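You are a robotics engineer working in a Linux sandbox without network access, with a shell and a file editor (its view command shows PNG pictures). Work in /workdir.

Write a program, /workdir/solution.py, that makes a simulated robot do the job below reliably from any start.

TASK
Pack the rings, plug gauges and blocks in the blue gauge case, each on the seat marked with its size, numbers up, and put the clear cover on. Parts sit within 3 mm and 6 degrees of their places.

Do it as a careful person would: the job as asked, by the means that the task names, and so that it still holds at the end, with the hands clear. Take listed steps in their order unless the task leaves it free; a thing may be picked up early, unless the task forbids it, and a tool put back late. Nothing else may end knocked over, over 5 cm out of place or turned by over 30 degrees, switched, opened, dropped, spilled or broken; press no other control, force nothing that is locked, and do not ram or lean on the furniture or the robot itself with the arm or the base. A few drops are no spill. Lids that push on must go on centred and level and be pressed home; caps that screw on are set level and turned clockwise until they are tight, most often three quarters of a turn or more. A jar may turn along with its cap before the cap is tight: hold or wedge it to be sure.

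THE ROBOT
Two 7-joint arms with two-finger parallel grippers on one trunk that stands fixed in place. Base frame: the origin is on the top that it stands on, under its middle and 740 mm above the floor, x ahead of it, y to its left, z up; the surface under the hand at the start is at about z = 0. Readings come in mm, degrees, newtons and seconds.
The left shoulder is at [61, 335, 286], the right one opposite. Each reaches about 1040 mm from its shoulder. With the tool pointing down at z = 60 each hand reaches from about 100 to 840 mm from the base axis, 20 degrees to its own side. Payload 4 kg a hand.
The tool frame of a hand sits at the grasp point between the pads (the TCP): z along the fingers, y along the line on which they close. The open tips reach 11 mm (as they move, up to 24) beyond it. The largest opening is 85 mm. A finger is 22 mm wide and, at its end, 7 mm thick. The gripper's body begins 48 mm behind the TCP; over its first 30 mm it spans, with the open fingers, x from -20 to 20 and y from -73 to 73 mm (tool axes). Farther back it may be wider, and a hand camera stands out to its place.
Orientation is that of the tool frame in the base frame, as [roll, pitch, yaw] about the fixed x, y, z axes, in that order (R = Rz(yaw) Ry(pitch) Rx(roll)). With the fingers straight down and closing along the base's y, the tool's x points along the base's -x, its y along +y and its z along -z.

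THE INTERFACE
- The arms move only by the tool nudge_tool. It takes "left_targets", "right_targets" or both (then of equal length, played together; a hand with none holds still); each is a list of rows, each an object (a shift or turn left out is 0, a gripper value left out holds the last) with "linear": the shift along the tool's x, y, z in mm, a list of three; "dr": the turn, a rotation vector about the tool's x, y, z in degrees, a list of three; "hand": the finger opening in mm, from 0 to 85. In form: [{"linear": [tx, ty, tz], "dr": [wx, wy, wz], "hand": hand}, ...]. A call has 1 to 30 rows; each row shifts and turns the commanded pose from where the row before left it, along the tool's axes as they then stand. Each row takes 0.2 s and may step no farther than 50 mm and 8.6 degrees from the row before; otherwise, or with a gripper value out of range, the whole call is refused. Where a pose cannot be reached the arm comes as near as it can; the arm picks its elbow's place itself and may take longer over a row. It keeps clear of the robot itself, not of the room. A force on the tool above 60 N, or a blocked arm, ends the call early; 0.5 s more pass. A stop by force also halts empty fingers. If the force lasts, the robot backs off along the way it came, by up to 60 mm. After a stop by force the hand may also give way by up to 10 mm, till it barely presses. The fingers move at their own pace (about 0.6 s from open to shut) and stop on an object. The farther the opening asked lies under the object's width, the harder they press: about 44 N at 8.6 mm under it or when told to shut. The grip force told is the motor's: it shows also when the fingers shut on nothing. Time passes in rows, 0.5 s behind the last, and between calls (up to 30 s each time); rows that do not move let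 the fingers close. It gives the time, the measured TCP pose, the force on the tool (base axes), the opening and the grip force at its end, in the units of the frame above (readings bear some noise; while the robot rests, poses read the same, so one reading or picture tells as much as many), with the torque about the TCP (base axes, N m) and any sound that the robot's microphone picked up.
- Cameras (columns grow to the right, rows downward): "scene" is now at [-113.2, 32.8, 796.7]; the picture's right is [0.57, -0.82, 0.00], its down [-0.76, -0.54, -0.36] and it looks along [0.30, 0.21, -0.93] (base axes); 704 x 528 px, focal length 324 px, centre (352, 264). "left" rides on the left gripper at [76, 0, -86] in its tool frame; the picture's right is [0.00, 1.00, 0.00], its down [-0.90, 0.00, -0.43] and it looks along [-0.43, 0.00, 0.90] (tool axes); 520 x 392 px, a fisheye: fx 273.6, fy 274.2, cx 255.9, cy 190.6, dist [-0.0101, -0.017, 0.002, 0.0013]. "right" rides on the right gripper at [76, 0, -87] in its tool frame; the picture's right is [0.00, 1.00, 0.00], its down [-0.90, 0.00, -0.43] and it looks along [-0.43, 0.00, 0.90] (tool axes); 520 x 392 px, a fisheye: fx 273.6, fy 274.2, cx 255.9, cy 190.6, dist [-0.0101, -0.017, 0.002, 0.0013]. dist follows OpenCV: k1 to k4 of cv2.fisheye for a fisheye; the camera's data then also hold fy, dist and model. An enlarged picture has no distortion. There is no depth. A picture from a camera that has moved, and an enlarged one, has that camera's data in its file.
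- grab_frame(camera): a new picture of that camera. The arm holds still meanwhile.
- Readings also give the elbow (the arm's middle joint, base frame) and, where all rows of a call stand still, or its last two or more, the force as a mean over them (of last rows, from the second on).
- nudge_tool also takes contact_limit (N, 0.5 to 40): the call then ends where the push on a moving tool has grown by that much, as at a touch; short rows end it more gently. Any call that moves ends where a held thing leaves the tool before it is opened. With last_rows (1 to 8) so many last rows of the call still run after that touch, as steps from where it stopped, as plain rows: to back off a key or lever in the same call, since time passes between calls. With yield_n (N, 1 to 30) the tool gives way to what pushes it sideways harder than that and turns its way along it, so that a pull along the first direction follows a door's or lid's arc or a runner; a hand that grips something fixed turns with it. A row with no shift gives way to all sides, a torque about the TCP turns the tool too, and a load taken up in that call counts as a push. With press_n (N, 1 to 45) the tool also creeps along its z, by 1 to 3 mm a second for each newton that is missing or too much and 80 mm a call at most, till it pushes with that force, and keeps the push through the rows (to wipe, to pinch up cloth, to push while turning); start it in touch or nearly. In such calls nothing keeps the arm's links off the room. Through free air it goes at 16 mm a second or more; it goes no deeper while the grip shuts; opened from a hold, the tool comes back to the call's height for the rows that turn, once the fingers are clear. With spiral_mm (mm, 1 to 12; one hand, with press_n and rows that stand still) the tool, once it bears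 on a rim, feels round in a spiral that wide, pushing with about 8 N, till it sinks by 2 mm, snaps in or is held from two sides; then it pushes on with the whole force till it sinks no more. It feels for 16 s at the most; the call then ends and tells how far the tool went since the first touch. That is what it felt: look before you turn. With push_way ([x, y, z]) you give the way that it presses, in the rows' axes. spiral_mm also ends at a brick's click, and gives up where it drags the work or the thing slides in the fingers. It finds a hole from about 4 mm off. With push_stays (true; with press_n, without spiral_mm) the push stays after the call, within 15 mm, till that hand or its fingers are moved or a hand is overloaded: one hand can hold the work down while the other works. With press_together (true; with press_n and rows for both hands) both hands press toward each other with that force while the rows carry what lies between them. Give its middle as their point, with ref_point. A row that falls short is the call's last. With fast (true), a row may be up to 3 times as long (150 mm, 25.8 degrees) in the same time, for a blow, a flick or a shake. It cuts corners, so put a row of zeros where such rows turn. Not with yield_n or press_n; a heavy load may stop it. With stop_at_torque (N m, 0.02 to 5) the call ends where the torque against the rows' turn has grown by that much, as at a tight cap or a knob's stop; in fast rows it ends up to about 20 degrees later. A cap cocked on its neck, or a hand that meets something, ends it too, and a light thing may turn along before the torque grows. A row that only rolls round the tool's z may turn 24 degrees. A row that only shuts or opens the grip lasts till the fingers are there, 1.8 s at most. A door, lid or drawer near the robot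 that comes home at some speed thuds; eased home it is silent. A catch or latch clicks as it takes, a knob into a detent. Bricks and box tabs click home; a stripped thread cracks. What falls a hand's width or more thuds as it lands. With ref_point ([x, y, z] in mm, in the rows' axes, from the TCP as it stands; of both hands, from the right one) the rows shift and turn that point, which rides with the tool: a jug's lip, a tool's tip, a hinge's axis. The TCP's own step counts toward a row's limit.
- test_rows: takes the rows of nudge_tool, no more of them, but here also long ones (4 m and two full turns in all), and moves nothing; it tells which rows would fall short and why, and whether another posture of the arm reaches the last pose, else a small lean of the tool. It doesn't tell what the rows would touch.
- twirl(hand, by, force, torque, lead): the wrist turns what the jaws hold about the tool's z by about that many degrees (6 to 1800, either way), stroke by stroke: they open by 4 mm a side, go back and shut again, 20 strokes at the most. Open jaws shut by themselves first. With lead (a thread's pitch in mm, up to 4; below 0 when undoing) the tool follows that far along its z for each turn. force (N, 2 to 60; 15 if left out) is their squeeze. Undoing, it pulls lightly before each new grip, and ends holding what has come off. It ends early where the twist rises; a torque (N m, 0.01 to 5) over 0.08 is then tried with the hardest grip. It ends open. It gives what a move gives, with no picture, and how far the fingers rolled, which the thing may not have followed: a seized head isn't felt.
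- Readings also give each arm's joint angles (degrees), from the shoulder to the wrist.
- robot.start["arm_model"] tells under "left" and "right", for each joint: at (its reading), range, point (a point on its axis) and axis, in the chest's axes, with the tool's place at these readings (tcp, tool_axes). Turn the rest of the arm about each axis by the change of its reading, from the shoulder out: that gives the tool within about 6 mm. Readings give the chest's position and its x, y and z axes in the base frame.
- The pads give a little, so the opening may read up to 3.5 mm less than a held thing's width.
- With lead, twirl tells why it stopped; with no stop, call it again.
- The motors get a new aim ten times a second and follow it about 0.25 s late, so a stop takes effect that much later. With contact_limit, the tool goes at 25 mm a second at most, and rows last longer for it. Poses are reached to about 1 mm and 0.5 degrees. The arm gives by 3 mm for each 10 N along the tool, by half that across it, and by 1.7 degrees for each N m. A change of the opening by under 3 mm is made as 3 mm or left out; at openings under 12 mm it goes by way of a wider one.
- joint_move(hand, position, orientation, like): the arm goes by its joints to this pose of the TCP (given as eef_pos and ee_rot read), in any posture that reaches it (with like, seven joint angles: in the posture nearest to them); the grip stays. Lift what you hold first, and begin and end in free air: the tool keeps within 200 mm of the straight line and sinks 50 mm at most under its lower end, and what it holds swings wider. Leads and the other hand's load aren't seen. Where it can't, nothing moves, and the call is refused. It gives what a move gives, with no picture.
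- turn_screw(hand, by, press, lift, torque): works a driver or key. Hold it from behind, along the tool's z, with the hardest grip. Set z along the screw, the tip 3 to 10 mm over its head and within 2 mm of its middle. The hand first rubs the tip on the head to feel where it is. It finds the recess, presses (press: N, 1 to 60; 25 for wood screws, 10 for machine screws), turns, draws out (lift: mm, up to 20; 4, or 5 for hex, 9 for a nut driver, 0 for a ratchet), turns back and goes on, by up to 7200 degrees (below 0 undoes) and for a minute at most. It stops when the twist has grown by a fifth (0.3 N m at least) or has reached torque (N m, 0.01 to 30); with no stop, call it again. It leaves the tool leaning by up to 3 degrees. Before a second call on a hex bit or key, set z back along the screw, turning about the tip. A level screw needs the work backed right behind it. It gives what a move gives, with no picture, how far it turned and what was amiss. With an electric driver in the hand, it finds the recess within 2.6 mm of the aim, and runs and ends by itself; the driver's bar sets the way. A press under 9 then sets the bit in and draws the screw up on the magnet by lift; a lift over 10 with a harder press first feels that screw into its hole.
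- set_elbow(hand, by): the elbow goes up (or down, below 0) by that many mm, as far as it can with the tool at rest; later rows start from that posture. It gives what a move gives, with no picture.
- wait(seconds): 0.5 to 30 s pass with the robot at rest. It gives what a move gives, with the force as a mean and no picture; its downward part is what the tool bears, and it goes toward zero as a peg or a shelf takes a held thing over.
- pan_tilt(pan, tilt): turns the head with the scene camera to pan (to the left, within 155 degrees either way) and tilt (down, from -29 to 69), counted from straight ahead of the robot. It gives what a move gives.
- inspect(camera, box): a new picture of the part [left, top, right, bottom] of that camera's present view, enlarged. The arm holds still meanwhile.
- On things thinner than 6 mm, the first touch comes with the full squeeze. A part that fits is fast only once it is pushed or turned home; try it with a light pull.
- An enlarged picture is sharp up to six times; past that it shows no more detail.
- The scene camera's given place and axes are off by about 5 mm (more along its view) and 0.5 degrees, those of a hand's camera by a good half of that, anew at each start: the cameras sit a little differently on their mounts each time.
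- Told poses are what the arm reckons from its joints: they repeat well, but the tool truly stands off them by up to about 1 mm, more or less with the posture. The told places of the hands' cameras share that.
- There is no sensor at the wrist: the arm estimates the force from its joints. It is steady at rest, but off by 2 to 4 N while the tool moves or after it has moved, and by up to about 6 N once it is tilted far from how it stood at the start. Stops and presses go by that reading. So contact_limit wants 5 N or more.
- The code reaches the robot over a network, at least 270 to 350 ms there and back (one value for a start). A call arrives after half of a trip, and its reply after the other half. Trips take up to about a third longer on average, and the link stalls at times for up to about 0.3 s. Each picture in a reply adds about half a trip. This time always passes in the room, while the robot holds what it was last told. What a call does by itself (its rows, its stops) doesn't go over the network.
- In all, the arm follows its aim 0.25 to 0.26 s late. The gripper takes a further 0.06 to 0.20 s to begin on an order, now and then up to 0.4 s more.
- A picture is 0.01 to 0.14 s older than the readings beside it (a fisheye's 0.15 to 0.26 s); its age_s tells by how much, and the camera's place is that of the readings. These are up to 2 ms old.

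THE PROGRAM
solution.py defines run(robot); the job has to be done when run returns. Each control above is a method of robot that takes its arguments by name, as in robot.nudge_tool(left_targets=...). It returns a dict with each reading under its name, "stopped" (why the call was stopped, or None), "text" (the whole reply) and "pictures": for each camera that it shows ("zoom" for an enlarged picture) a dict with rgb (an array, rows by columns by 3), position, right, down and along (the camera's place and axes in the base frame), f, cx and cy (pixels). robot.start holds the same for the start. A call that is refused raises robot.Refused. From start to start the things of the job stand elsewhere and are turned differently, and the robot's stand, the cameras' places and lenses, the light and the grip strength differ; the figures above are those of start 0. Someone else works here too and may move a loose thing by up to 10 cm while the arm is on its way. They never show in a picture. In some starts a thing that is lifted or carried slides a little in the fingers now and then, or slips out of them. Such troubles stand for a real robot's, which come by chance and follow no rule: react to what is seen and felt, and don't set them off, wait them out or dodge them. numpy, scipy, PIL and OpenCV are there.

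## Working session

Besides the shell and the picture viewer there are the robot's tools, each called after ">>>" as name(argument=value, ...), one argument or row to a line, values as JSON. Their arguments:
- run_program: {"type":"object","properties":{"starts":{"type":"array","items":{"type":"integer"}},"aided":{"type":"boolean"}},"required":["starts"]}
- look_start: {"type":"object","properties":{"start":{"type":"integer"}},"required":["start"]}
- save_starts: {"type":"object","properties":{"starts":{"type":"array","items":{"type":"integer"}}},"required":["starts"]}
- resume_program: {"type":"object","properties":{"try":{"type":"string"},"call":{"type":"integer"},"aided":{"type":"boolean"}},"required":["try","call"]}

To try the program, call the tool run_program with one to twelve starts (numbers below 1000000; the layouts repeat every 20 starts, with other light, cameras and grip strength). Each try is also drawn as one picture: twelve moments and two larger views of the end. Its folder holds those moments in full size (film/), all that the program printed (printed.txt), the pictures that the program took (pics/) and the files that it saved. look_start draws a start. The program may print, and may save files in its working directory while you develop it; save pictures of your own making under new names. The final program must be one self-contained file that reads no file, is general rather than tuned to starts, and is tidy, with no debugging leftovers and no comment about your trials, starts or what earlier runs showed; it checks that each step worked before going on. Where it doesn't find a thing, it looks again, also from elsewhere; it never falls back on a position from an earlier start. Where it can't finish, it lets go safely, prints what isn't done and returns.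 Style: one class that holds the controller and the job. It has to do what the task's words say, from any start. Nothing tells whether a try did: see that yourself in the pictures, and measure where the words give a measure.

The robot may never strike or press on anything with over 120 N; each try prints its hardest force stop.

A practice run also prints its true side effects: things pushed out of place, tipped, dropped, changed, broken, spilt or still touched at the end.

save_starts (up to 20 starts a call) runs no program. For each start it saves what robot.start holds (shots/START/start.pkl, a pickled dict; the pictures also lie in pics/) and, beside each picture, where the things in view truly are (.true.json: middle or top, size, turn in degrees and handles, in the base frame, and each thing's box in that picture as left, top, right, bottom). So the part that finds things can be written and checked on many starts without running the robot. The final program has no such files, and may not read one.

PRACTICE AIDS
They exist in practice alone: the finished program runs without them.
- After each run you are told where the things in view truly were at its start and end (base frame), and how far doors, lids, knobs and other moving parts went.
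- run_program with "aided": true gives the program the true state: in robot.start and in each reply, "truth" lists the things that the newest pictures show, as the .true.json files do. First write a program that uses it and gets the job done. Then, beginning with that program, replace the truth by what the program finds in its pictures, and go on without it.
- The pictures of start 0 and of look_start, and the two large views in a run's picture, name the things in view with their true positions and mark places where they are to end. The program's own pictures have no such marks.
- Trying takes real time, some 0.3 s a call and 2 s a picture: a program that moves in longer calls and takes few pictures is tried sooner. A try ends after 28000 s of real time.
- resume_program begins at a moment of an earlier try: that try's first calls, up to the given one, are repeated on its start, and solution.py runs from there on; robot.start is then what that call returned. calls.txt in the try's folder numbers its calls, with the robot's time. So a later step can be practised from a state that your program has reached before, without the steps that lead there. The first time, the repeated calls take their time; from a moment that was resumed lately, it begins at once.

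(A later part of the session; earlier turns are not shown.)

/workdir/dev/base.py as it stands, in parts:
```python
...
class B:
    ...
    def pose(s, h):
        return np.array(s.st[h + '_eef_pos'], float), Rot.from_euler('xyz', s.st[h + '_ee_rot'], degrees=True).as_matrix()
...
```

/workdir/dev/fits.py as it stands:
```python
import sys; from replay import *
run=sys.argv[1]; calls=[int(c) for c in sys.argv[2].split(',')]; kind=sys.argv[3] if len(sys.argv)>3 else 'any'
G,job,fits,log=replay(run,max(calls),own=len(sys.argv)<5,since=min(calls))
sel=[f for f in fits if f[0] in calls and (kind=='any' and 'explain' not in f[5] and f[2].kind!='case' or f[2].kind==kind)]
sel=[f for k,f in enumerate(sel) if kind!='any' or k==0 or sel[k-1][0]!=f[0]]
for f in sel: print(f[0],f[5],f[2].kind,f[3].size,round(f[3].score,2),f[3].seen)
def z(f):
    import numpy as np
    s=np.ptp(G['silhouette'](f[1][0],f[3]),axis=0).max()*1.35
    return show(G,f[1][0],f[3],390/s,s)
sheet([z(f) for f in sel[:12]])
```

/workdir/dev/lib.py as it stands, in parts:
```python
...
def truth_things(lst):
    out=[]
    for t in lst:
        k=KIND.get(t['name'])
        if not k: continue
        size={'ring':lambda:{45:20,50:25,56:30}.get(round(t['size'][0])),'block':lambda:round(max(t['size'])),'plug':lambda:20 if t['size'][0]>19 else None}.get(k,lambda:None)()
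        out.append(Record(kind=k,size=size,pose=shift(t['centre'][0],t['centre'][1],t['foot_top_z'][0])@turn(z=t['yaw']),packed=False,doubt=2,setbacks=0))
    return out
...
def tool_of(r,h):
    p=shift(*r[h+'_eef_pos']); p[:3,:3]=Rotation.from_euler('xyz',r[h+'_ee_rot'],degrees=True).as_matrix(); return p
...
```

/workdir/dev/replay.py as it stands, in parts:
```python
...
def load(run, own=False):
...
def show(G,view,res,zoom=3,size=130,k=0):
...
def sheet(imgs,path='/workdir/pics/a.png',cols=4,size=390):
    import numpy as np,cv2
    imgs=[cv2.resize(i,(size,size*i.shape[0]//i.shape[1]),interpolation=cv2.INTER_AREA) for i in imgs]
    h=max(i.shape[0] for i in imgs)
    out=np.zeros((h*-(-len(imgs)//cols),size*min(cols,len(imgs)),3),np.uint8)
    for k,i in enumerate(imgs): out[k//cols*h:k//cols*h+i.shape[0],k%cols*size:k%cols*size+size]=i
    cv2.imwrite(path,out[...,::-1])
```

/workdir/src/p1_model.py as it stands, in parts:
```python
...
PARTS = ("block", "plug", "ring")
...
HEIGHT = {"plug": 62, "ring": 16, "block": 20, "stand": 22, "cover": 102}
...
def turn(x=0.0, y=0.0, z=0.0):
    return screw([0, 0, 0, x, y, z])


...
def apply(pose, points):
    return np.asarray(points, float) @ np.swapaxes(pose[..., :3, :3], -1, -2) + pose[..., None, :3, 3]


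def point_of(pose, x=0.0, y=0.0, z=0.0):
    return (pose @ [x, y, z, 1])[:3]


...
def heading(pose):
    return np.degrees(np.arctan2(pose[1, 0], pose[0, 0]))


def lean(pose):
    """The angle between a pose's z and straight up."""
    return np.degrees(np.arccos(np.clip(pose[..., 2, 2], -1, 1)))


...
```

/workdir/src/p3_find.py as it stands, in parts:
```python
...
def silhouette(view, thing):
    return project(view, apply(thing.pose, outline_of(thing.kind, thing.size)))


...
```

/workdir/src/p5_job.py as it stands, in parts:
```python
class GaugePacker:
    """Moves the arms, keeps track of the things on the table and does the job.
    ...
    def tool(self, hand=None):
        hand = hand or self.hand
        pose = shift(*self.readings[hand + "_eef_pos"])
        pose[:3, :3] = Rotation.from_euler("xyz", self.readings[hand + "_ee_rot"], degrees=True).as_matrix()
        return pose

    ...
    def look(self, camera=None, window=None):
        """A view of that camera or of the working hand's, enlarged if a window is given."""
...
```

View /workdir/runs/014_start11/film.png

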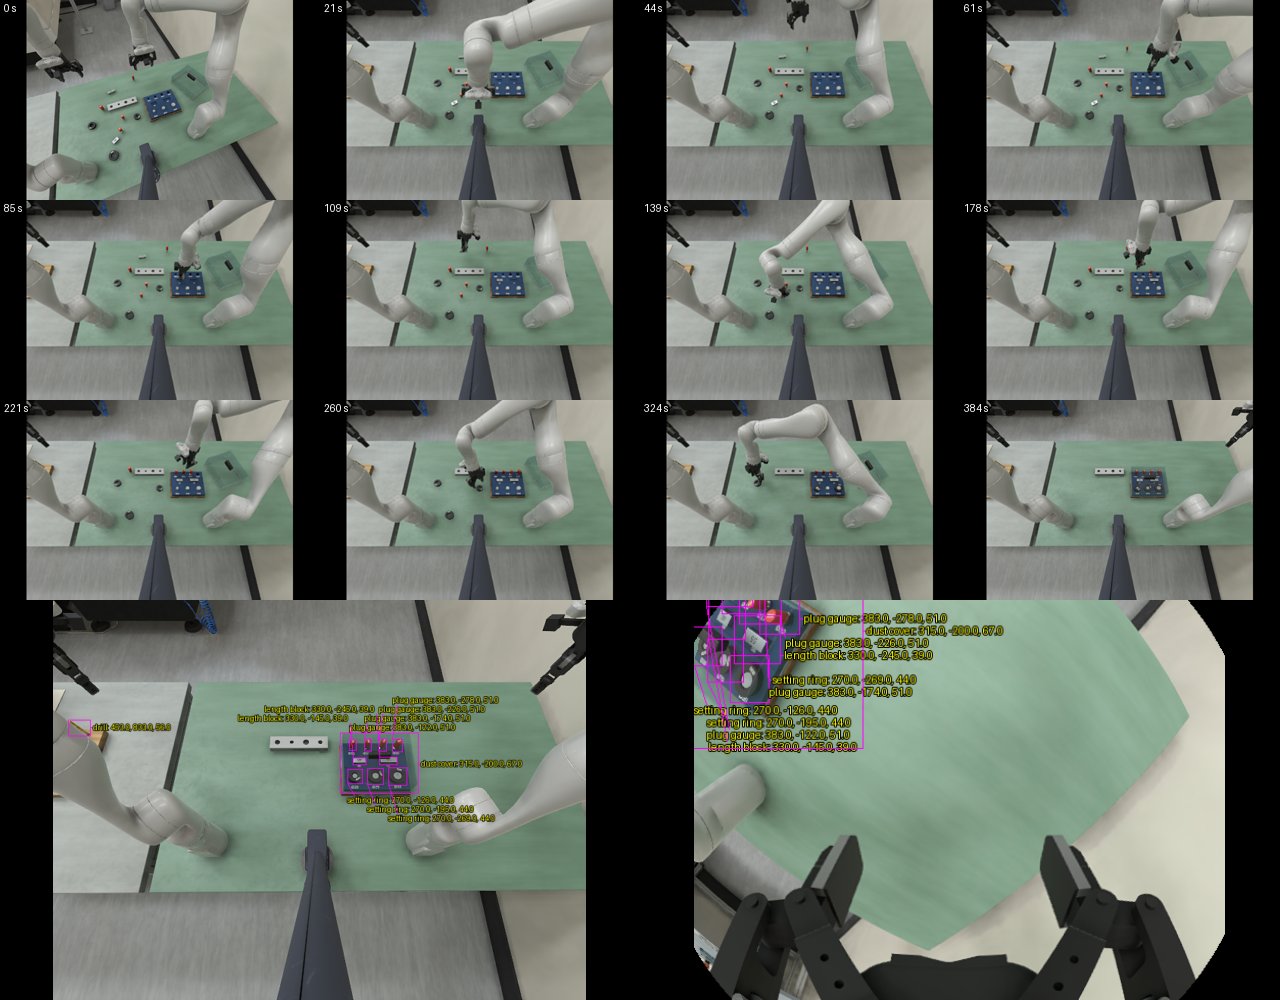

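```bash
cd /workdir; f(){ awk -v a=$2 -v b=$3 '{n=substr($1,2)+0} n>=a&&n<=b' runs/$1/dev.txt | cut -c1-165; echo; }; f 014_start7 93 110; f 014_start16 215 240; f 014_start18 30 48; f 014_start18 278 302; f 014_start10 254 266
```

```text
[95 132s]   fit pack plug s0.97 n90 labels 0 moved [-0.5, 0.2, -0.2] r[0.0, -0.0, -0.3]
[95 132s]   done True TRUE-EST [-0.7, 0.1, 0.0] tilt 0 (est 0.0)
[95 132s] == plug 20 [296. -38.   9.]
[95 132s] SETBACK no arm can take the plug where it is
[98 135s] recovered ca(315,-200) st(420,66) ri30(288,15) ri25(324,101) ri20(476,228) pl20(543,39) pl(476,-9) co(311,-464) pl(378,-2)
[98 135s] == plug None [378.  -2.   0.]
[104 140s]   read 17
[106 140s] lined up plug 17 left tilt 0 cost 0.4 direct True [377.5  -1.4   0. ] TRUE-EST [-0.5, 0.4, 0.0] tilt 0 (est 0.0) [ 34.  27. -18.  92.   9.  62.  20.]
[108 144s]   fit take plug s0.88 n90 labels 0 moved [-0.0, -0.3, -0.0] r[0.0, -0.0, -0.0]

[216 272s]   fit take ring s0.98 n90 labels 0 moved [-0.1, -0.1, -0.0] r[0.0, -0.0, -0.0]
[223 285s]   held s0.94 n62 w54.7 d [0.5 0.8 0. ] [-0.  0. -0.] TRUE-EST [-1.9, 0.0, -0.1] tilt 0 (est 0.3)
[223 285s]   fit aim_at case s1.00 n33 labels 1 moved [1.2, -0.6, 0.1] r[-0.0, -0.0, -0.1]
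[226 289s]   held s0.52 n67 w54.7 d [-0.1  0.1  0. ] [ 0.  0. -0.] TRUE-EST [-1.4, 0.6, -0.4] tilt 0 (est 0.3)
[226 289s]   held s0.62 n69 w54.7 d [-3.3  0.1  2.8] [ 0.  -7.2  0. ] TRUE-EST [-0.4, 1.7, 3.2] tilt 0 (est 7.0)
[226 289s]   fit aim_at case s0.99 n27 labels 1 moved [-0.2, 0.3, 0.3] r[-0.0, -0.0, -0.1]
[227 290s]   TRUE SLIDE [-0.2 -1.4  0.4  7. ] w 54.7 [381.0, 320.0, 62.0] 7 146.0 tool [379. 317.  80.]
[228 293s]   TRUE SLIDE [-0.8  0.4 -0.2 -5. ] w 54.0 [380.0, 319.0, 53.0] 2 150.0 tool [378. 317.  71.]
[228 293s]   stopped: in row 6 (right hand): the force on the tool changed by as muc [378.5 316.8  70.6]
[232 296s]   held s0.45 n68 w54.0 d [ 0.3 -0.2 -0. ] [ 0. -0. -0.] TRUE-EST [-0.9, 0.3, 4.0] tilt 0 (est 0.3)
[232 296s]   held s0.90 n67 w54.0 d [ 1.1 -0.  -2.7] [-0.  -1.7  0. ] TRUE-EST [-1.0, 0.5, 1.2] tilt 0 (est 1.9)
[232 296s]   fit aim_at case s0.84 n21 labels 0 moved [0.2, 0.0, 0.0] r[-0.0, 0.0, 0.1]
[234 300s]   stopped: in row 6 (right hand): the force on the tool changed by as muc [377.7 316.7  70.3]
[235 302s]   inserted; foot-seat [-0.6 -0.1 -0.7] seat shift [ 0.5  1.  -0. ] F [-1.9, -2.0, -1.0]
[238 306s]   fit pack ring s0.96 n90 labels 0 moved [0.0, -0.5, 0.3] r[0.0, -0.0, -0.2]
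[238 306s]   done True TRUE-EST [-2.1, -0.2, 0.0] tilt 0 (est 0.0)
[238 306s] == ring 20 [583.  81.   0.]

[31 53s]   fit take block s1.00 n90 labels 0 moved [0.4, 0.2, -0.0] r[-0.0, 0.0, -0.1]
[38 65s]   held s0.84 n31 w20.0 d [ 0.8 -0.2 -0. ] [ 0. -0.  0.] TRUE-EST [-0.1, 1.4, 0.1] tilt 0 (est 0.3) dyaw -0.2
[38 65s]   fit aim_at case s1.00 n65 labels 6 moved [-0.6, 0.6, 0.0] r[-0.0, 0.0, -0.0]
[41 68s]   held s0.96 n30 w20.0 d [ 0.3  0.4 -0. ] [-0. -0.  0.] TRUE-EST [-1.2, 1.7, -0.7] tilt 0 (est 0.2) dyaw 0.1
[41 68s]   fit aim_at case s1.00 n44 labels 4 moved [-0.0, 0.3, -0.3] r[0.0, -0.0, 0.0]
[43 72s]   TRUE SLIDE [-0.2  0.2 -0.3  6. ] w 20.0 [320.0, 298.0, 46.0] 6 -90.0 tool [320. 293.  71.]
[43 72s]   stopped: in row 4 (left hand): the force on the tool changed by as much [320.1 292.9  70.8]
[45 73s]   held s0.51 n34 w20.0 d [ 1.6 -0.5  0. ] [-0. -0. -0.] TRUE-EST [-1.2, 3.1, 0.3] tilt 5 (est 0.3) dyaw -0.4
[45 73s]   held s0.99 n33 w20.0 d [-2.9 -0.2  1.2] [ 0.  -5.9  0. ] TRUE-EST [-0.8, -0.5, 0.3] tilt 5 (est 5.8) dyaw -0.3
[45 73s]   fit aim_at case s1.00 n45 labels 4 moved [0.3, -0.0, -0.2] r[0.0, -0.0, -0.0]
[46 75s]   TRUE SLIDE [ 0.1  0.   0.6 -5. ] w 20.0 [320.0, 296.0, 49.0] 1 -90.0 tool [320. 294.  75.]
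[47 76s]   inserted; foot-seat [ 0.3  0.2 -0.3] seat shift [-0.9 -0.3  0. ] F [-0.2, -0.8, 3.1]

[278 390s]   inserted; foot-seat [-0.3  0.3  0.2] seat shift [-1.6  0.5  0. ] F [-0.7, -0.6, -0.3]
[281 393s]   fit pack ring s0.74 n90 labels 0 moved [-0.4, -0.3, 0.1] r[0.0, -0.0, 0.5]
[281 393s]   done True TRUE-EST [0.6, -0.4, 0.0] tilt 0 (est 0.0)
[281 393s] == ring 30 [483. -80.   0.]
[288 398s] lined up ring 30 right tilt 15 cost 1.0 direct True [481.6 -80.    0. ] TRUE-EST [1.4, -1.0, 0.0] tilt 0 (est 0.0) [  3.  33. -19.  94.  -6.  54.  89.]
[290 402s]   fit take ring s0.89 n90 labels 0 moved [0.4, -0.3, -0.0] r[-0.0, -0.0, 0.0]
[297 415s]   held s0.85 n60 w55.1 d [-1.8 -1.1  0. ] [-0.  0. -0.] TRUE-EST [1.0, -0.3, 0.6] tilt 0 (est 0.2)
[297 415s]   held s0.85 n59 w55.1 d [-1.9 -1.1  0.1] [-0.  -0.2 -0. ] TRUE-EST [1.0, -0.2, 0.7] tilt 0 (est 0.2)
[297 415s]   fit aim_at case s1.00 n37 labels 1 moved [1.0, -0.1, 0.1] r[-0.0, -0.0, -0.1]
[300 420s]   held s0.44 n64 w55.1 d [-0.1 -0.5  0. ] [ 0.  0. -0.] TRUE-EST [2.0, 0.1, 0.3] tilt 0 (est 0.2)
[300 420s]   held s0.58 n58 w55.1 d [-1.5 -0.7 -0. ] [0.  9.3 0. ] TRUE-EST [4.0, 1.9, 0.7] tilt 0 (est 9.1)
[300 420s]   fit aim_at case s0.99 n28 labels 1 moved [0.1, -0.1, 0.3] r[-0.0, -0.0, -0.1]
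[301 420s] REFUSED nudge_tool row 1 steps farther than a row can; nothing moved
[302 423s] recovered ca(334,252) st(229,-14) bl40(192,165) co(447,551)
[302 423s] Traceback (most recent call last):
[302 423s] end; real 721s cpu 40s

[256 349s]   TRUE SLIDE [-0.1 -0.2  6.4  0. ] w 18.0 [317.0, -100.0, 140.0] 0 -90.0 tool [317. -97. 199.]
[257 349s]   held s0.53 n99 w18.0 d [-1.1 -0.6 -0. ] [ 0.7 -0.  -0.2] TRUE-EST [0.1, -0.3, -6.4] tilt 0 (est 0.6) dyaw 0.1
[257 349s]   held s0.81 n109 w18.0 d [-0.1  1.4  6. ] [-0.5  0.4 -0.3] TRUE-EST [-0.8, -0.9, -0.4] tilt 0 (est 0.7) dyaw 0.0
[257 349s]   fit aim_at case s0.90 n78 labels 5 moved [-0.6, 0.1, 0.2] r[0.0, 0.0, -0.0]
[260 353s]   held s0.81 n103 w18.0 d [-0.  -0.6  0. ] [ 0.4 -0.2  0. ] TRUE-EST [-1.3, -0.8, -1.4] tilt 1 (est 0.4) dyaw 0.1
[260 353s]   fit aim_at case s0.86 n71 labels 5 moved [0.4, -0.1, -0.2] r[0.0, -0.0, 0.1]
[262 358s]   stopped: in row 9 (right hand): the force on the tool changed by as muc [315.9 -96.2 126.3]
[262 358s]   inserted; foot-seat [0.7 0.9 0.7] seat shift [ 0.   0.2 -0. ] F [0.0, -1.0, 0.4]
[265 361s]   fit pack cover s0.55 n161 labels 0 moved [-1.9, 0.9, 0.1] r[0.0, 0.0, -0.0]
[265 361s]   done True TRUE-EST [-0.4, -0.5, 0.0] tilt 0 (est 0.0) dyaw -0.1
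```

```bash
cd /workdir/dev; python3 fits.py 014_start16 223,226,230 | tail -5; cp ../pics/a.png ../pics/b.png;  python3 fits.py 014_start18 38,41,297,300 | tail -5; python3 -c "
import cv2,numpy as np
a=cv2.imread('../pics/a.png');b=cv2.imread('../pics/b.png');w=max(a.shape[1],b.shape[1])
cv2.imwrite('../pics/a.png',np.vstack([np.pad(x,((0,0),(0,w-x.shape[1]),(0,0))) for x in (b,a)]))"
```

```text
Trying again: the block has moved.
end
223 held<held ring 30 0.94 62
226 held<held ring 30 0.52 67
end
38 held<held block 55 0.84 31
41 held<held block 55 0.96 30
297 held<held ring 30 0.85 60
300 held<held ring 30 0.44 64
```

View /workdir/pics/a.png

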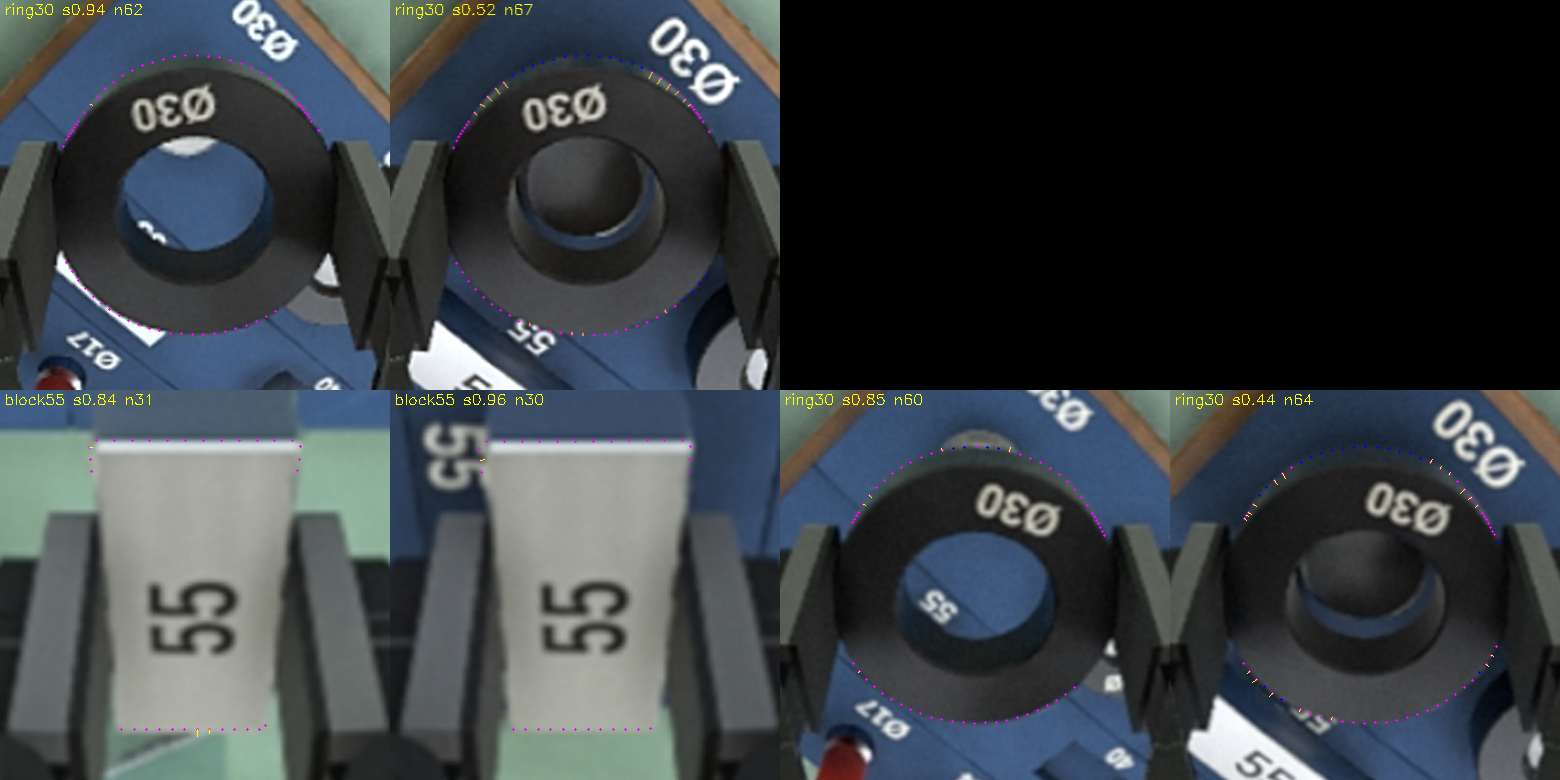

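```bash
cd /workdir/dev; cat > t_aim.py <<'E'
"""cache the job's state at each aim_at of a run; evaluate the current source's aim against the truth"""
import sys,os,copy; from replay import *
import numpy as np
def cache(run):
    f=f'/tmp/aim_{run}.pkl'
    if os.path.exists(f): return pickle.load(open(f,'rb'))
    os.chdir('/tmp'); G,r,log=load(run,True); out=[]; P=G['GaugePacker']; aim,look=P.aim_at,P.look; last=[]
    def lk(self,*a,**k):
        v=look(self,*a,**k); last[:]=[v]; return v
    def aim_at(self,seat,*a):
        st=copy.deepcopy({k:getattr(self,k) for k in('things','load','hand','mounts','lenses','arms','aims')}); st['readings']={k:v for k,v in self.readings.items() if k!='pictures'}
        try: return aim(self,seat,*a)
        finally:
            v=copy.copy(last[0]); v.tones={}; v.rgb=v.rgb.astype(np.float16); out.append((r.i,st,v,seat,self.truth))
    P.aim_at,P.look=aim_at,lk
    try: G['Dev'](r).run()
    except (End,ValueError): pass
    pickle.dump(out,open(f,'wb')); return out
if __name__=='__main__':
    from lib import *
    import lib
    rows=[]; imgs=[]; want=sys.argv[2] if len(sys.argv)>2 else None
    for run in sys.argv[1].split(','):
        prev=None
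        for i,st,v,seat,truth in cache(run):
            g=GaugePacker.__new__(GaugePacker); vars(g).update(st); v.rgb=v.rgb.astype(np.float32); g.look=lambda *a,**k:v
            kind=g.load.thing.kind; key=(kind,g.load.thing.size); low=(g.tool()@g.load.pose)[2,3]<seat[2,3]+45
            if prev and prev[0]==key and low: g.load=prev[1]
            fits=[]; f0=lib.fit
            def spy(views,*a,**k): r=f0(views,*a,**k); fits.append((views[0],r)); return r
            lib.fit=spy; before=g.load.pose.copy(); tool=g.aim_at(seat); lib.fit=f0; prev=(key,g.load)
            T=truth_things(truth); cs=[t for t in T if t.kind=='case']
            mid=point_of(g.tool()@g.load.pose,z=HEIGHT[kind]/2)
            tr=min((t for t in truth if KIND.get(t['name'])==kind),key=lambda t:norm(t['centre']-mid))
            if not cs or tr['tilt']>1: continue
            e_part=tr['centre']-mid; e_seat=(cs[0].pose@seat-tool@g.load.pose)[:3,3]
            R=turn(z=heading(g.tool()))[:3,:3]; e=(e_part-e_seat)@R
            tilt=lean(g.tool()@g.load.pose)
            if low: rows.append((kind,run,*e,fits[0][1].score,tilt))
            if want==kind:
                print(run,i,key,'low' if low else 'top',f'tilt{180-lean(g.tool()):.0f} err',np.round(e,1),'part',np.round(e_part@R,1),' '.join(f's{f.score:.2f}n{f.seen}' for _,f in fits),'d',np.round((g.load.pose-before)[:3,3],1),f'lean {tilt:.1f}')
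                if low: s=np.ptp(silhouette(*fits[-2]),axis=0).max()*1.35; imgs.append(show(vars(lib),*fits[-2],260/s,s))
    for k in ('block','plug','ring','cover'):
        a=np.array([r[2:] for r in rows if r[0]==k]); print(k,len(a),'mean',a[:,:3].mean(0).round(2),'sd',a[:,:3].std(0).round(2),'max',norm(a[:,:2],axis=1).max().round(1),'score',np.percentile(a[:,3],[0,10,50]).round(2),'lean max',a[:,4].max().round(1))
    for run in sys.argv[1].split(','):
        a=np.array([r[2:5] for r in rows if r[1]==run]); print(run,a.mean(0).round(2),a.std(0).round(2))
    if imgs: sheet(imgs[:18],cols=6,size=260)
E
R=014_start7,014_start10,014_start11,014_start16,014_start17,014_start18
(python3 -c "
from t_aim import *
for r in '014_start7,014_start10,014_start11'.split(','): cache(r)" & python3 -c "
from t_aim import *
for r in '014_start16,014_start17,014_start18'.split(','): cache(r)"; wait) >/dev/null; python3 t_aim.py $R block
```

```text
014_start7 38 ('block', 40) top tilt0 err [-0.4  0.  -0.5] part [-0.9  0.3 -1. ] s0.76n52 s0.99n80 d [0.5 0.  0. ] lean 0.1
014_start7 41 ('block', 40) low tilt0 err [ 0.2 -0.2  1.1] part [-0.1  0.1  0.7] s0.89n53 s0.98n62 d [-0.8 -0.   0. ] lean 0.0
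014_start7 62 ('block', 55) top tilt0 err [-0.1 -0.2  0.5] part [-0.7 -0.8  0.2] s0.74n22 s1.00n62 d [ 0.3 -0.2  0. ] lean 0.2
014_start7 65 ('block', 55) low tilt0 err [0.6 0.1 0.5] part [-0.6 -0.1  0.3] s0.89n26 s1.00n50 d [ 0.5 -0.2  0. ] lean 0.2
014_start10 37 ('block', 55) top tilt0 err [-0.3  0.7  0.7] part [ 0.9 -1.3  0.4] s0.76n40 s1.00n65 d [-0.8 -1.3 -0. ] lean 0.4
014_start10 40 ('block', 55) low tilt0 err [-0.   0.5  0.6] part [ 0.8 -1.4  0.6] s0.75n40 s0.99n51 d [ 0.3 -0.  -0. ] lean 0.4
014_start10 61 ('block', 40) top tilt0 err [ 0.1 -0.   0.5] part [-1.8 -1.8  0.3] s0.82n51 s0.98n79 d [-0.1 -0.  -0. ] lean 0.0
014_start10 64 ('block', 40) low tilt0 err [-0.3  0.7 -0.2] part [-2.2 -1.1 -0.3] s0.98n51 s0.99n64 d [ 0.5 -0.  -0. ] lean 0.1
014_start11 55 ('block', 40) top tilt0 err [0.1 0.4 1.4] part [0.4 1.5 1.1] s1.00n34 s1.00n63 d [-0.1  1.2 -0. ] lean 0.1
014_start11 58 ('block', 40) low tilt0 err [-0.7 -0.1  0.4] part [0.1 0.9 0.3] s1.00n33 s1.00n48 d [ 0.2 -0.2 -0. ] lean 0.1
014_start11 79 ('block', 55) top tilt15 err [0.  0.1 1. ] part [-0.5 -0.1  1. ] s0.94n38 s1.00n67 d [ 1.2 -1.3 -0. ] lean 0.3
014_start11 82 ('block', 55) low tilt15 err [ 0.4 -0.6  0.5] part [-0.2 -0.5  0.5] s0.93n33 s1.00n44 d [-0.9  0.8 -0. ] lean 0.3
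014_start16 51 ('block', 40) top tilt0 err [-0.8 -0.5  0.8] part [-0.1  1.   0.4] s0.71n33 s1.00n63 d [ 0.6  0.7 -0. ] lean 0.1
014_start16 54 ('block', 40) low tilt0 err [-0.   0.   1.2] part [0.6 1.5 0.6] s0.95n33 s1.00n44 d [-0.1  0.  -0. ] lean 0.2
014_start16 75 ('block', 55) top tilt0 err [0.5 0.3 0.2] part [0.3 1.5 0.1] s0.82n26 s1.00n62 d [-0.3  0.8  0. ] lean 0.1
014_start16 78 ('block', 55) low tilt0 err [0.5 0.2 0.3] part [0.4 1.7 0.1] s0.75n31 s0.99n50 d [0.  0.1 0. ] lean 0.0
014_start17 49 ('block', 40) top tilt0 err [-0.3  0.4  0.5] part [-0.4  0.4  0.5] s0.93n28 s1.00n64 d [0.1 0.  0. ] lean 0.1
014_start17 52 ('block', 40) low tilt0 err [-0.   0.3  0.6] part [-0.   0.   0.6] s0.99n28 s1.00n50 d [-0.2  0.   0. ] lean 0.1
014_start17 73 ('block', 55) top tilt0 err [-0.6  0.6 -0. ] part [-0.8  0.5 -0. ] s0.80n26 s1.00n66 d [0.8 0.1 0. ] lean 0.2
014_start17 76 ('block', 55) low tilt0 err [-0.5  0.7 -0.1] part [-1.2  0.4 -0.1] s0.82n36 s1.00n51 d [ 0.2 -0.4  0. ] lean 0.2
014_start18 38 ('block', 55) top tilt15 err [-1.6  0.4  0.1] part [-1.4 -0.1  0.1] s0.84n31 s1.00n65 d [ 0.8 -0.2 -0. ] lean 0.3
014_start18 41 ('block', 55) low tilt15 err [-1.9 -1.  -1. ] part [-1.7 -1.2 -0.7] s0.96n30 s1.00n44 d [ 0.3  0.4 -0. ] lean 0.2
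block 11 mean [-0.14  0.05  0.36] sd [0.67 0.5  0.58] max 2.1 score [0.75 0.75 0.93] lean max 0.4
plug 24 mean [ 0.17 -0.1   0.46] sd [0.88 0.52 0.75] max 2.8 score [0.65 0.71 0.77] lean max 0.4
ring 19 mean [ 0.51 -0.02  0.55] sd [1.36 0.46 0.96] max 4.9 score [0.44 0.5  0.8 ] lean max 9.1
cover 5 mean [ 0.61 -0.28 -0.59] sd [0.21 0.23 0.99] max 0.9 score [0.81 0.84 0.89] lean max 0.4
014_start7 [ 0.41 -0.2   0.93] [0.93 0.52 0.97]
014_start10 [0.41 0.16 0.32] [0.52 0.33 0.8 ]
014_start11 [ 0.12 -0.13  0.28] [0.49 0.38 0.67]
014_start16 [0.62 0.13 0.79] [0.86 0.39 1.01]
014_start17 [-0.06 -0.07 -0.12] [0.7 0.6 0.5]
014_start18 [-0.04 -0.32 -0.05] [1.99 0.49 0.52]
```

```bash
cd /workdir/dev; R=014_start7,014_start10,014_start11,014_start16,014_start17,014_start18; python3 t_aim.py $R plug | grep low | cut -c4-150
```

```text
_start7 90 ('plug', 12) low tilt15 err [0.2 0.5 1.4] part [-0.3  0.1  0.7] s0.77n40 s1.00n44 d [-0.7  0.4 -0. ] lean 0.3
_start7 118 ('plug', 17) low tilt0 err [ 0.4 -0.9  0.4] part [-0.9 -0.6  0.3] s0.73n41 s1.00n49 d [-0.4  0.6  0. ] lean 0.2
_start7 143 ('plug', 14) low tilt0 err [-0.1 -0.6  0.7] part [-1.2 -0.8  0.2] s0.65n41 s1.00n63 d [ 0.2  0.4 -0. ] lean 0.4
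_start7 168 ('plug', 20) low tilt1 err [2.8 0.2 3.3] part [ 1.3 -0.6  2.9] s0.76n33 s1.00n42 d [-0.1 -0.3 -0. ] lean 0.1
_start10 89 ('plug', 14) low tilt15 err [-0.1 -0.3  0. ] part [-2.6 -0.8 -0. ] s0.88n40 s1.00n63 d [-0.3  0.1 -0. ] lean 0.1
_start10 114 ('plug', 12) low tilt0 err [1.4 0.2 0.7] part [-1.9 -0.2  0.7] s0.75n41 s1.00n43 d [-0.3 -0.2 -0. ] lean 0.1
_start10 139 ('plug', 20) low tilt0 err [0.6 0.4 0.8] part [-0.2 -2.1  0.7] s0.73n44 s0.99n38 d [-0.4 -0.3 -0. ] lean 0.1
_start10 164 ('plug', 17) low tilt0 err [0.7 0.3 0.5] part [ 0.  -2.1  0.3] s0.76n38 s1.00n50 d [-0.7  0.2 -0. ] lean 0.2
_start11 107 ('plug', 17) low tilt0 err [-0.7 -0.4 -0. ] part [-1.4  0.1  0.2] s0.74n41 s1.00n58 d [ 0. -0. -0.] lean 0.0
_start11 132 ('plug', 12) low tilt0 err [ 0.7 -0.4  0.5] part [-0.8 -0.3  0.5] s0.69n38 s1.00n54 d [ 0.2 -0.1 -0. ] lean 0.2
_start11 157 ('plug', 14) low tilt0 err [ 0.4 -0.5  0.4] part [-0.6 -0.   0.6] s0.72n41 s0.99n59 d [-0.3 -0.3 -0. ] lean 0.2
_start11 182 ('plug', 20) low tilt0 err [-0.1 -0.   0. ] part [-0.8  0.4 -0. ] s0.78n45 s1.00n47 d [ 0.1 -0.  -0. ] lean 0.3
_start16 103 ('plug', 12) low tilt1 err [0.5 0.2 0.4] part [ 1.2  0.5 -0.1] s0.83n41 s1.00n61 d [-0.7  0.4 -0. ] lean 0.2
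_start16 128 ('plug', 17) low tilt0 err [0.7 0.6 1.5] part [0.5 1.6 0.7] s0.86n41 s1.00n55 d [0.1 0.1 0. ] lean 0.1
_start16 153 ('plug', 14) low tilt0 err [-0.4  0.4  0.2] part [ 0.5  1.1 -0.4] s0.71n41 s1.00n60 d [0.1 0.3 0. ] lean 0.2
_start16 178 ('plug', 20) low tilt0 err [-0.5  0.8  0.3] part [-1.4  1.7 -0.1] s0.80n41 s1.00n61 d [-0.2 -0.3  0. ] lean 0.1
_start17 101 ('plug', 17) low tilt0 err [ 0.2 -0.6 -0.1] part [-0.4 -0.   0.2] s0.72n41 s1.00n53 d [ 0.3  0.5 -0. ] lean 0.1
_start17 126 ('plug', 20) low tilt15 err [-0.9 -0.8 -0.3] part [-0.6 -0.2  0.1] s0.85n44 s1.00n44 d [-0.  -0.3  0. ] lean 0.2
_start17 152 ('plug', 12) low tilt0 err [ 1.2 -0.9 -0.1] part [ 0.6 -0.4 -0. ] s0.79n41 s1.00n38 d [-0.8 -0.1 -0. ] lean 0.2
_start17 177 ('plug', 14) low tilt0 err [ 0.5 -0.1  0.5] part [-0.3 -0.7  0.3] s0.73n41 s1.00n56 d [-1.  -0.5 -0. ] lean 0.3
_start18 70 ('plug', 12) low tilt15 err [-0.2 -0.9  0.1] part [-0.8 -1.1 -0.1] s0.82n40 s1.00n52 d [-0.3 -0.9  0. ] lean 0.2
_start18 95 ('plug', 20) low tilt15 err [-0.8  0.4 -0.1] part [-1.7 -0.3 -0.1] s0.87n44 s1.00n50 d [-0.3 -0.4  0. ] lean 0.2
_start18 139 ('plug', 17) low tilt15 err [-1.2  0.4 -0.4] part [-1.2 -0.1 -0.3] s0.86n40 s1.00n44 d [-1.1 -0.5  0. ] lean 0.2
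_start18 164 ('plug', 14) low tilt15 err [-1.2 -0.5  0. ] part [-1.5 -0.8  0.1] s0.87n40 s0.97n57 d [-0.7 -0.2 -0. ] lean 0.1
```

View /workdir/pics/a.png

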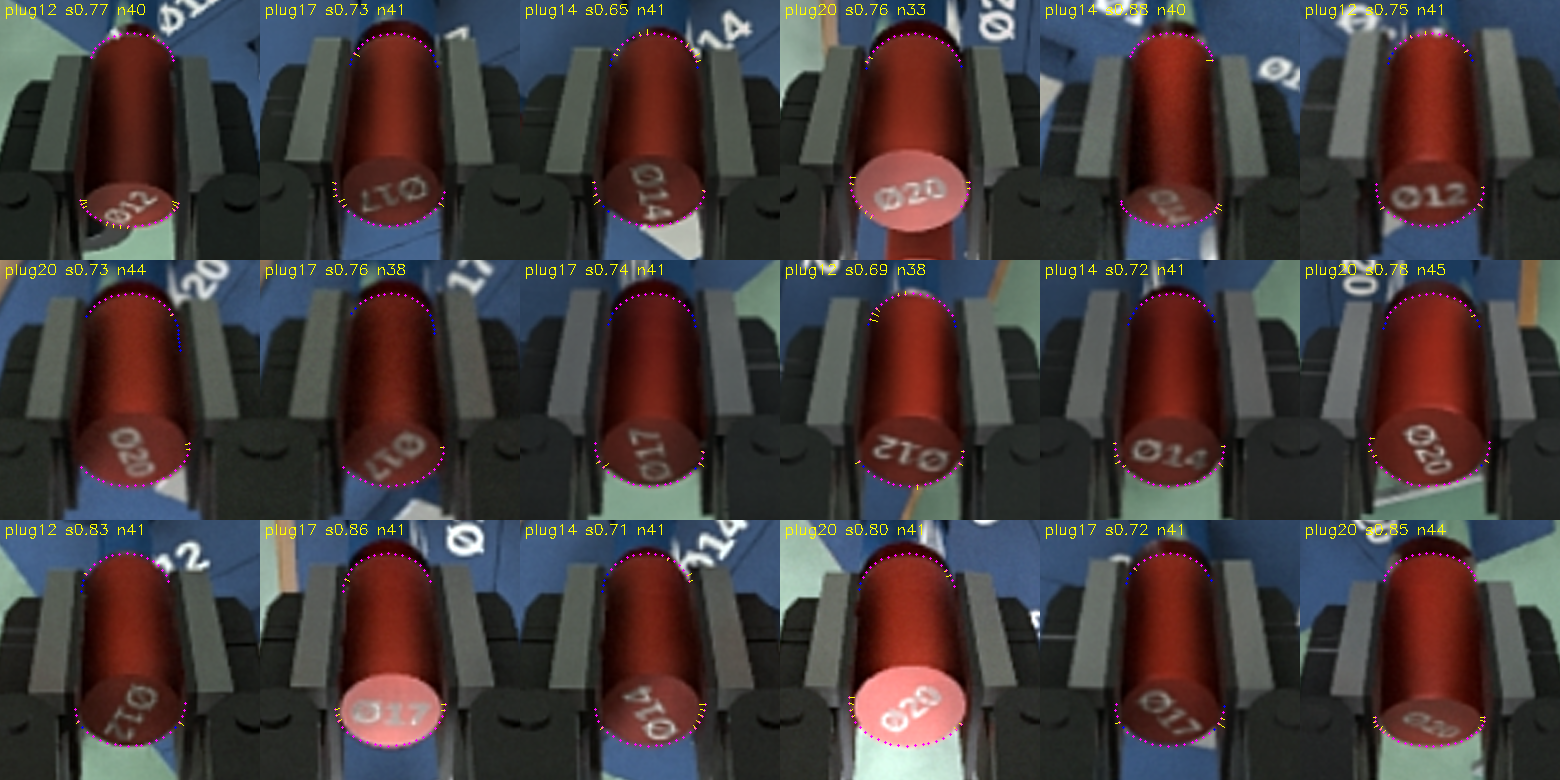

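```bash
cd /workdir/dev; cat > slides.py <<'E'
import sys,glob; from lib import *
n=0; D=[]
for d in sorted(sum((glob.glob(f'/workdir/runs/{r}*') for r in sys.argv[1:]),[])):
    log=pickle.load(open(d+'/log.pkl','rb')); ref=None
    for i,(name,a,r) in enumerate(log):
        if name!='nudge_tool' or isinstance(r,str) or not r.get('truth'): continue
        h='left' if 'left_targets' in a else 'right'; rows=a[h+'_targets']; T=tool_of(r,h); w=r[h+'_grip_width']
        def near(nm=None):
            c=[t for t in r['truth'] if KIND.get(t['name']) in PARTS+('cover',) and nm in (None,t['name'])]
            return min(c,key=lambda t:norm(t['centre']-point_of(T,z=25))) if c else None
        if rows[-1].get('hand')==0 and w>5:
            t=near(); ref=(t['name'],apply(inv(T),[t['centre']])[0],t['tilt'],i,T); n+=1; continue
        if ref is None: continue
        if rows[-1].get('hand') or 'contact_limit' in a: 
            D.append(now); ref=None; continue
        t=near(ref[0])
        if t is None: continue
        now=apply(inv(T),[t['centre']])[0]-ref[1]
        if w<5:
            o=apply(ref[4],[ref[1]])[0]
            print(d[-11:],i,f'call+{i-ref[3]} OUT',ref[0][:9],f'tooltilt {180-lean(T):.0f} from',o.round(),'tool',T[:3,3].round(),'to',t['centre'],'tilt',t['tilt'],'in tool0',(apply(inv(ref[4]),[t['centre']])[0]-ref[1]).round()); ref=None
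        elif norm(now)>1.9 or abs(t['tilt']-ref[2])>1.5:
            print(d[-11:],i,f'call+{i-ref[3]} slide',ref[0][:9],f'tooltilt {180-lean(T):.0f}',now.round(1),'tilt',t['tilt'],'w',w); ref=(ref[0],ref[1]+now,t['tilt'],ref[3],ref[4])
print(n,'picks; in-hand drift sd',np.std(D,0).round(2),'mean',np.mean(D,0).round(2))
E
python3 slides.py 011 012 013 014
```

```text
/011_start2 179 call+6 slide plug gaug tooltilt 2 [ 0.2 -0.8  0.3] tilt 2 w 16.7
/011_start2 209 call+6 slide plug gaug tooltilt 2 [-0.5  0.5  0.2] tilt 2 w 16.7
/011_start2 366 call+2 slide setting r tooltilt 0 [ 0.3  0.7 65.6] tilt 13 w 24.5
/012_start2 37 call+4 OUT length bl tooltilt 0 from [130. 112.  10.] tool [318. 243. 142.] to [302.0, 234.0, 46.0] tilt 0 in tool0 [203. -58. -36.]
/012_start2 54 call+2 OUT length bl tooltilt 15 from [ 147. -148.   10.] tool [ 148. -129.  103.] to [139.0, -121.0, 10.0] tilt 0 in tool0 [26. -9. -7.]
/013_start5 59 call+2 OUT length bl tooltilt 0 from [457.  35.  10.] tool [457.  36. 104.] to [469.0, 31.0, 10.0] tilt 0 in tool0 [  1. -13.   0.]
/013_start5 122 call+2 OUT plug gaug tooltilt 15 from [ 306. -226.   31.] tool [ 326. -221.  128.] to [320.0, -224.0, 34.0] tilt 3 in tool0 [13.  2. -7.]
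/013_start7 231 call+2 OUT setting r tooltilt 0 from [475. 231.   8.] tool [477. 230.  95.] to [475.0, 214.0, 8.0] tilt 0 in tool0 [ 5. 16.  0.]
014_start10 256 call+3 slide dust cove tooltilt 0 [-0.2 -0.6  6.4] tilt 0 w 18.0
014_start16 227 call+8 slide setting r tooltilt 22 [-0.9 -1.1  0.3] tilt 7 w 54.7
014_start16 251 call+1 OUT setting r tooltilt 0 from [581.  81.   8.] tool [582.  81.  95.] to [584.0, 82.0, 8.0] tilt 0 in tool0 [ 3.  1. -0.]
014_start18 116 call+3 OUT plug gaug tooltilt 16 from [534. 223.  31.] tool [514. 202. 135.] to [547.0, 215.0, 33.0] tilt 2 in tool0 [14.  0. -6.]
014_start18 193 call+1 slide setting r tooltilt 0 [-7.3 38.3 70.2] tilt 0 w 22.9
014_start18 252 call+1 slide setting r tooltilt 30 [ 33.9 -24.4  52.8] tilt 0 w 17.0
/014_start7 139 call+3 slide plug gaug tooltilt 1 [-0.4  0.4  2.3] tilt 0 w 16.7
127 picks; in-hand drift sd [3.22 4.19 9.94] mean [0.14 0.09 1.55]
```

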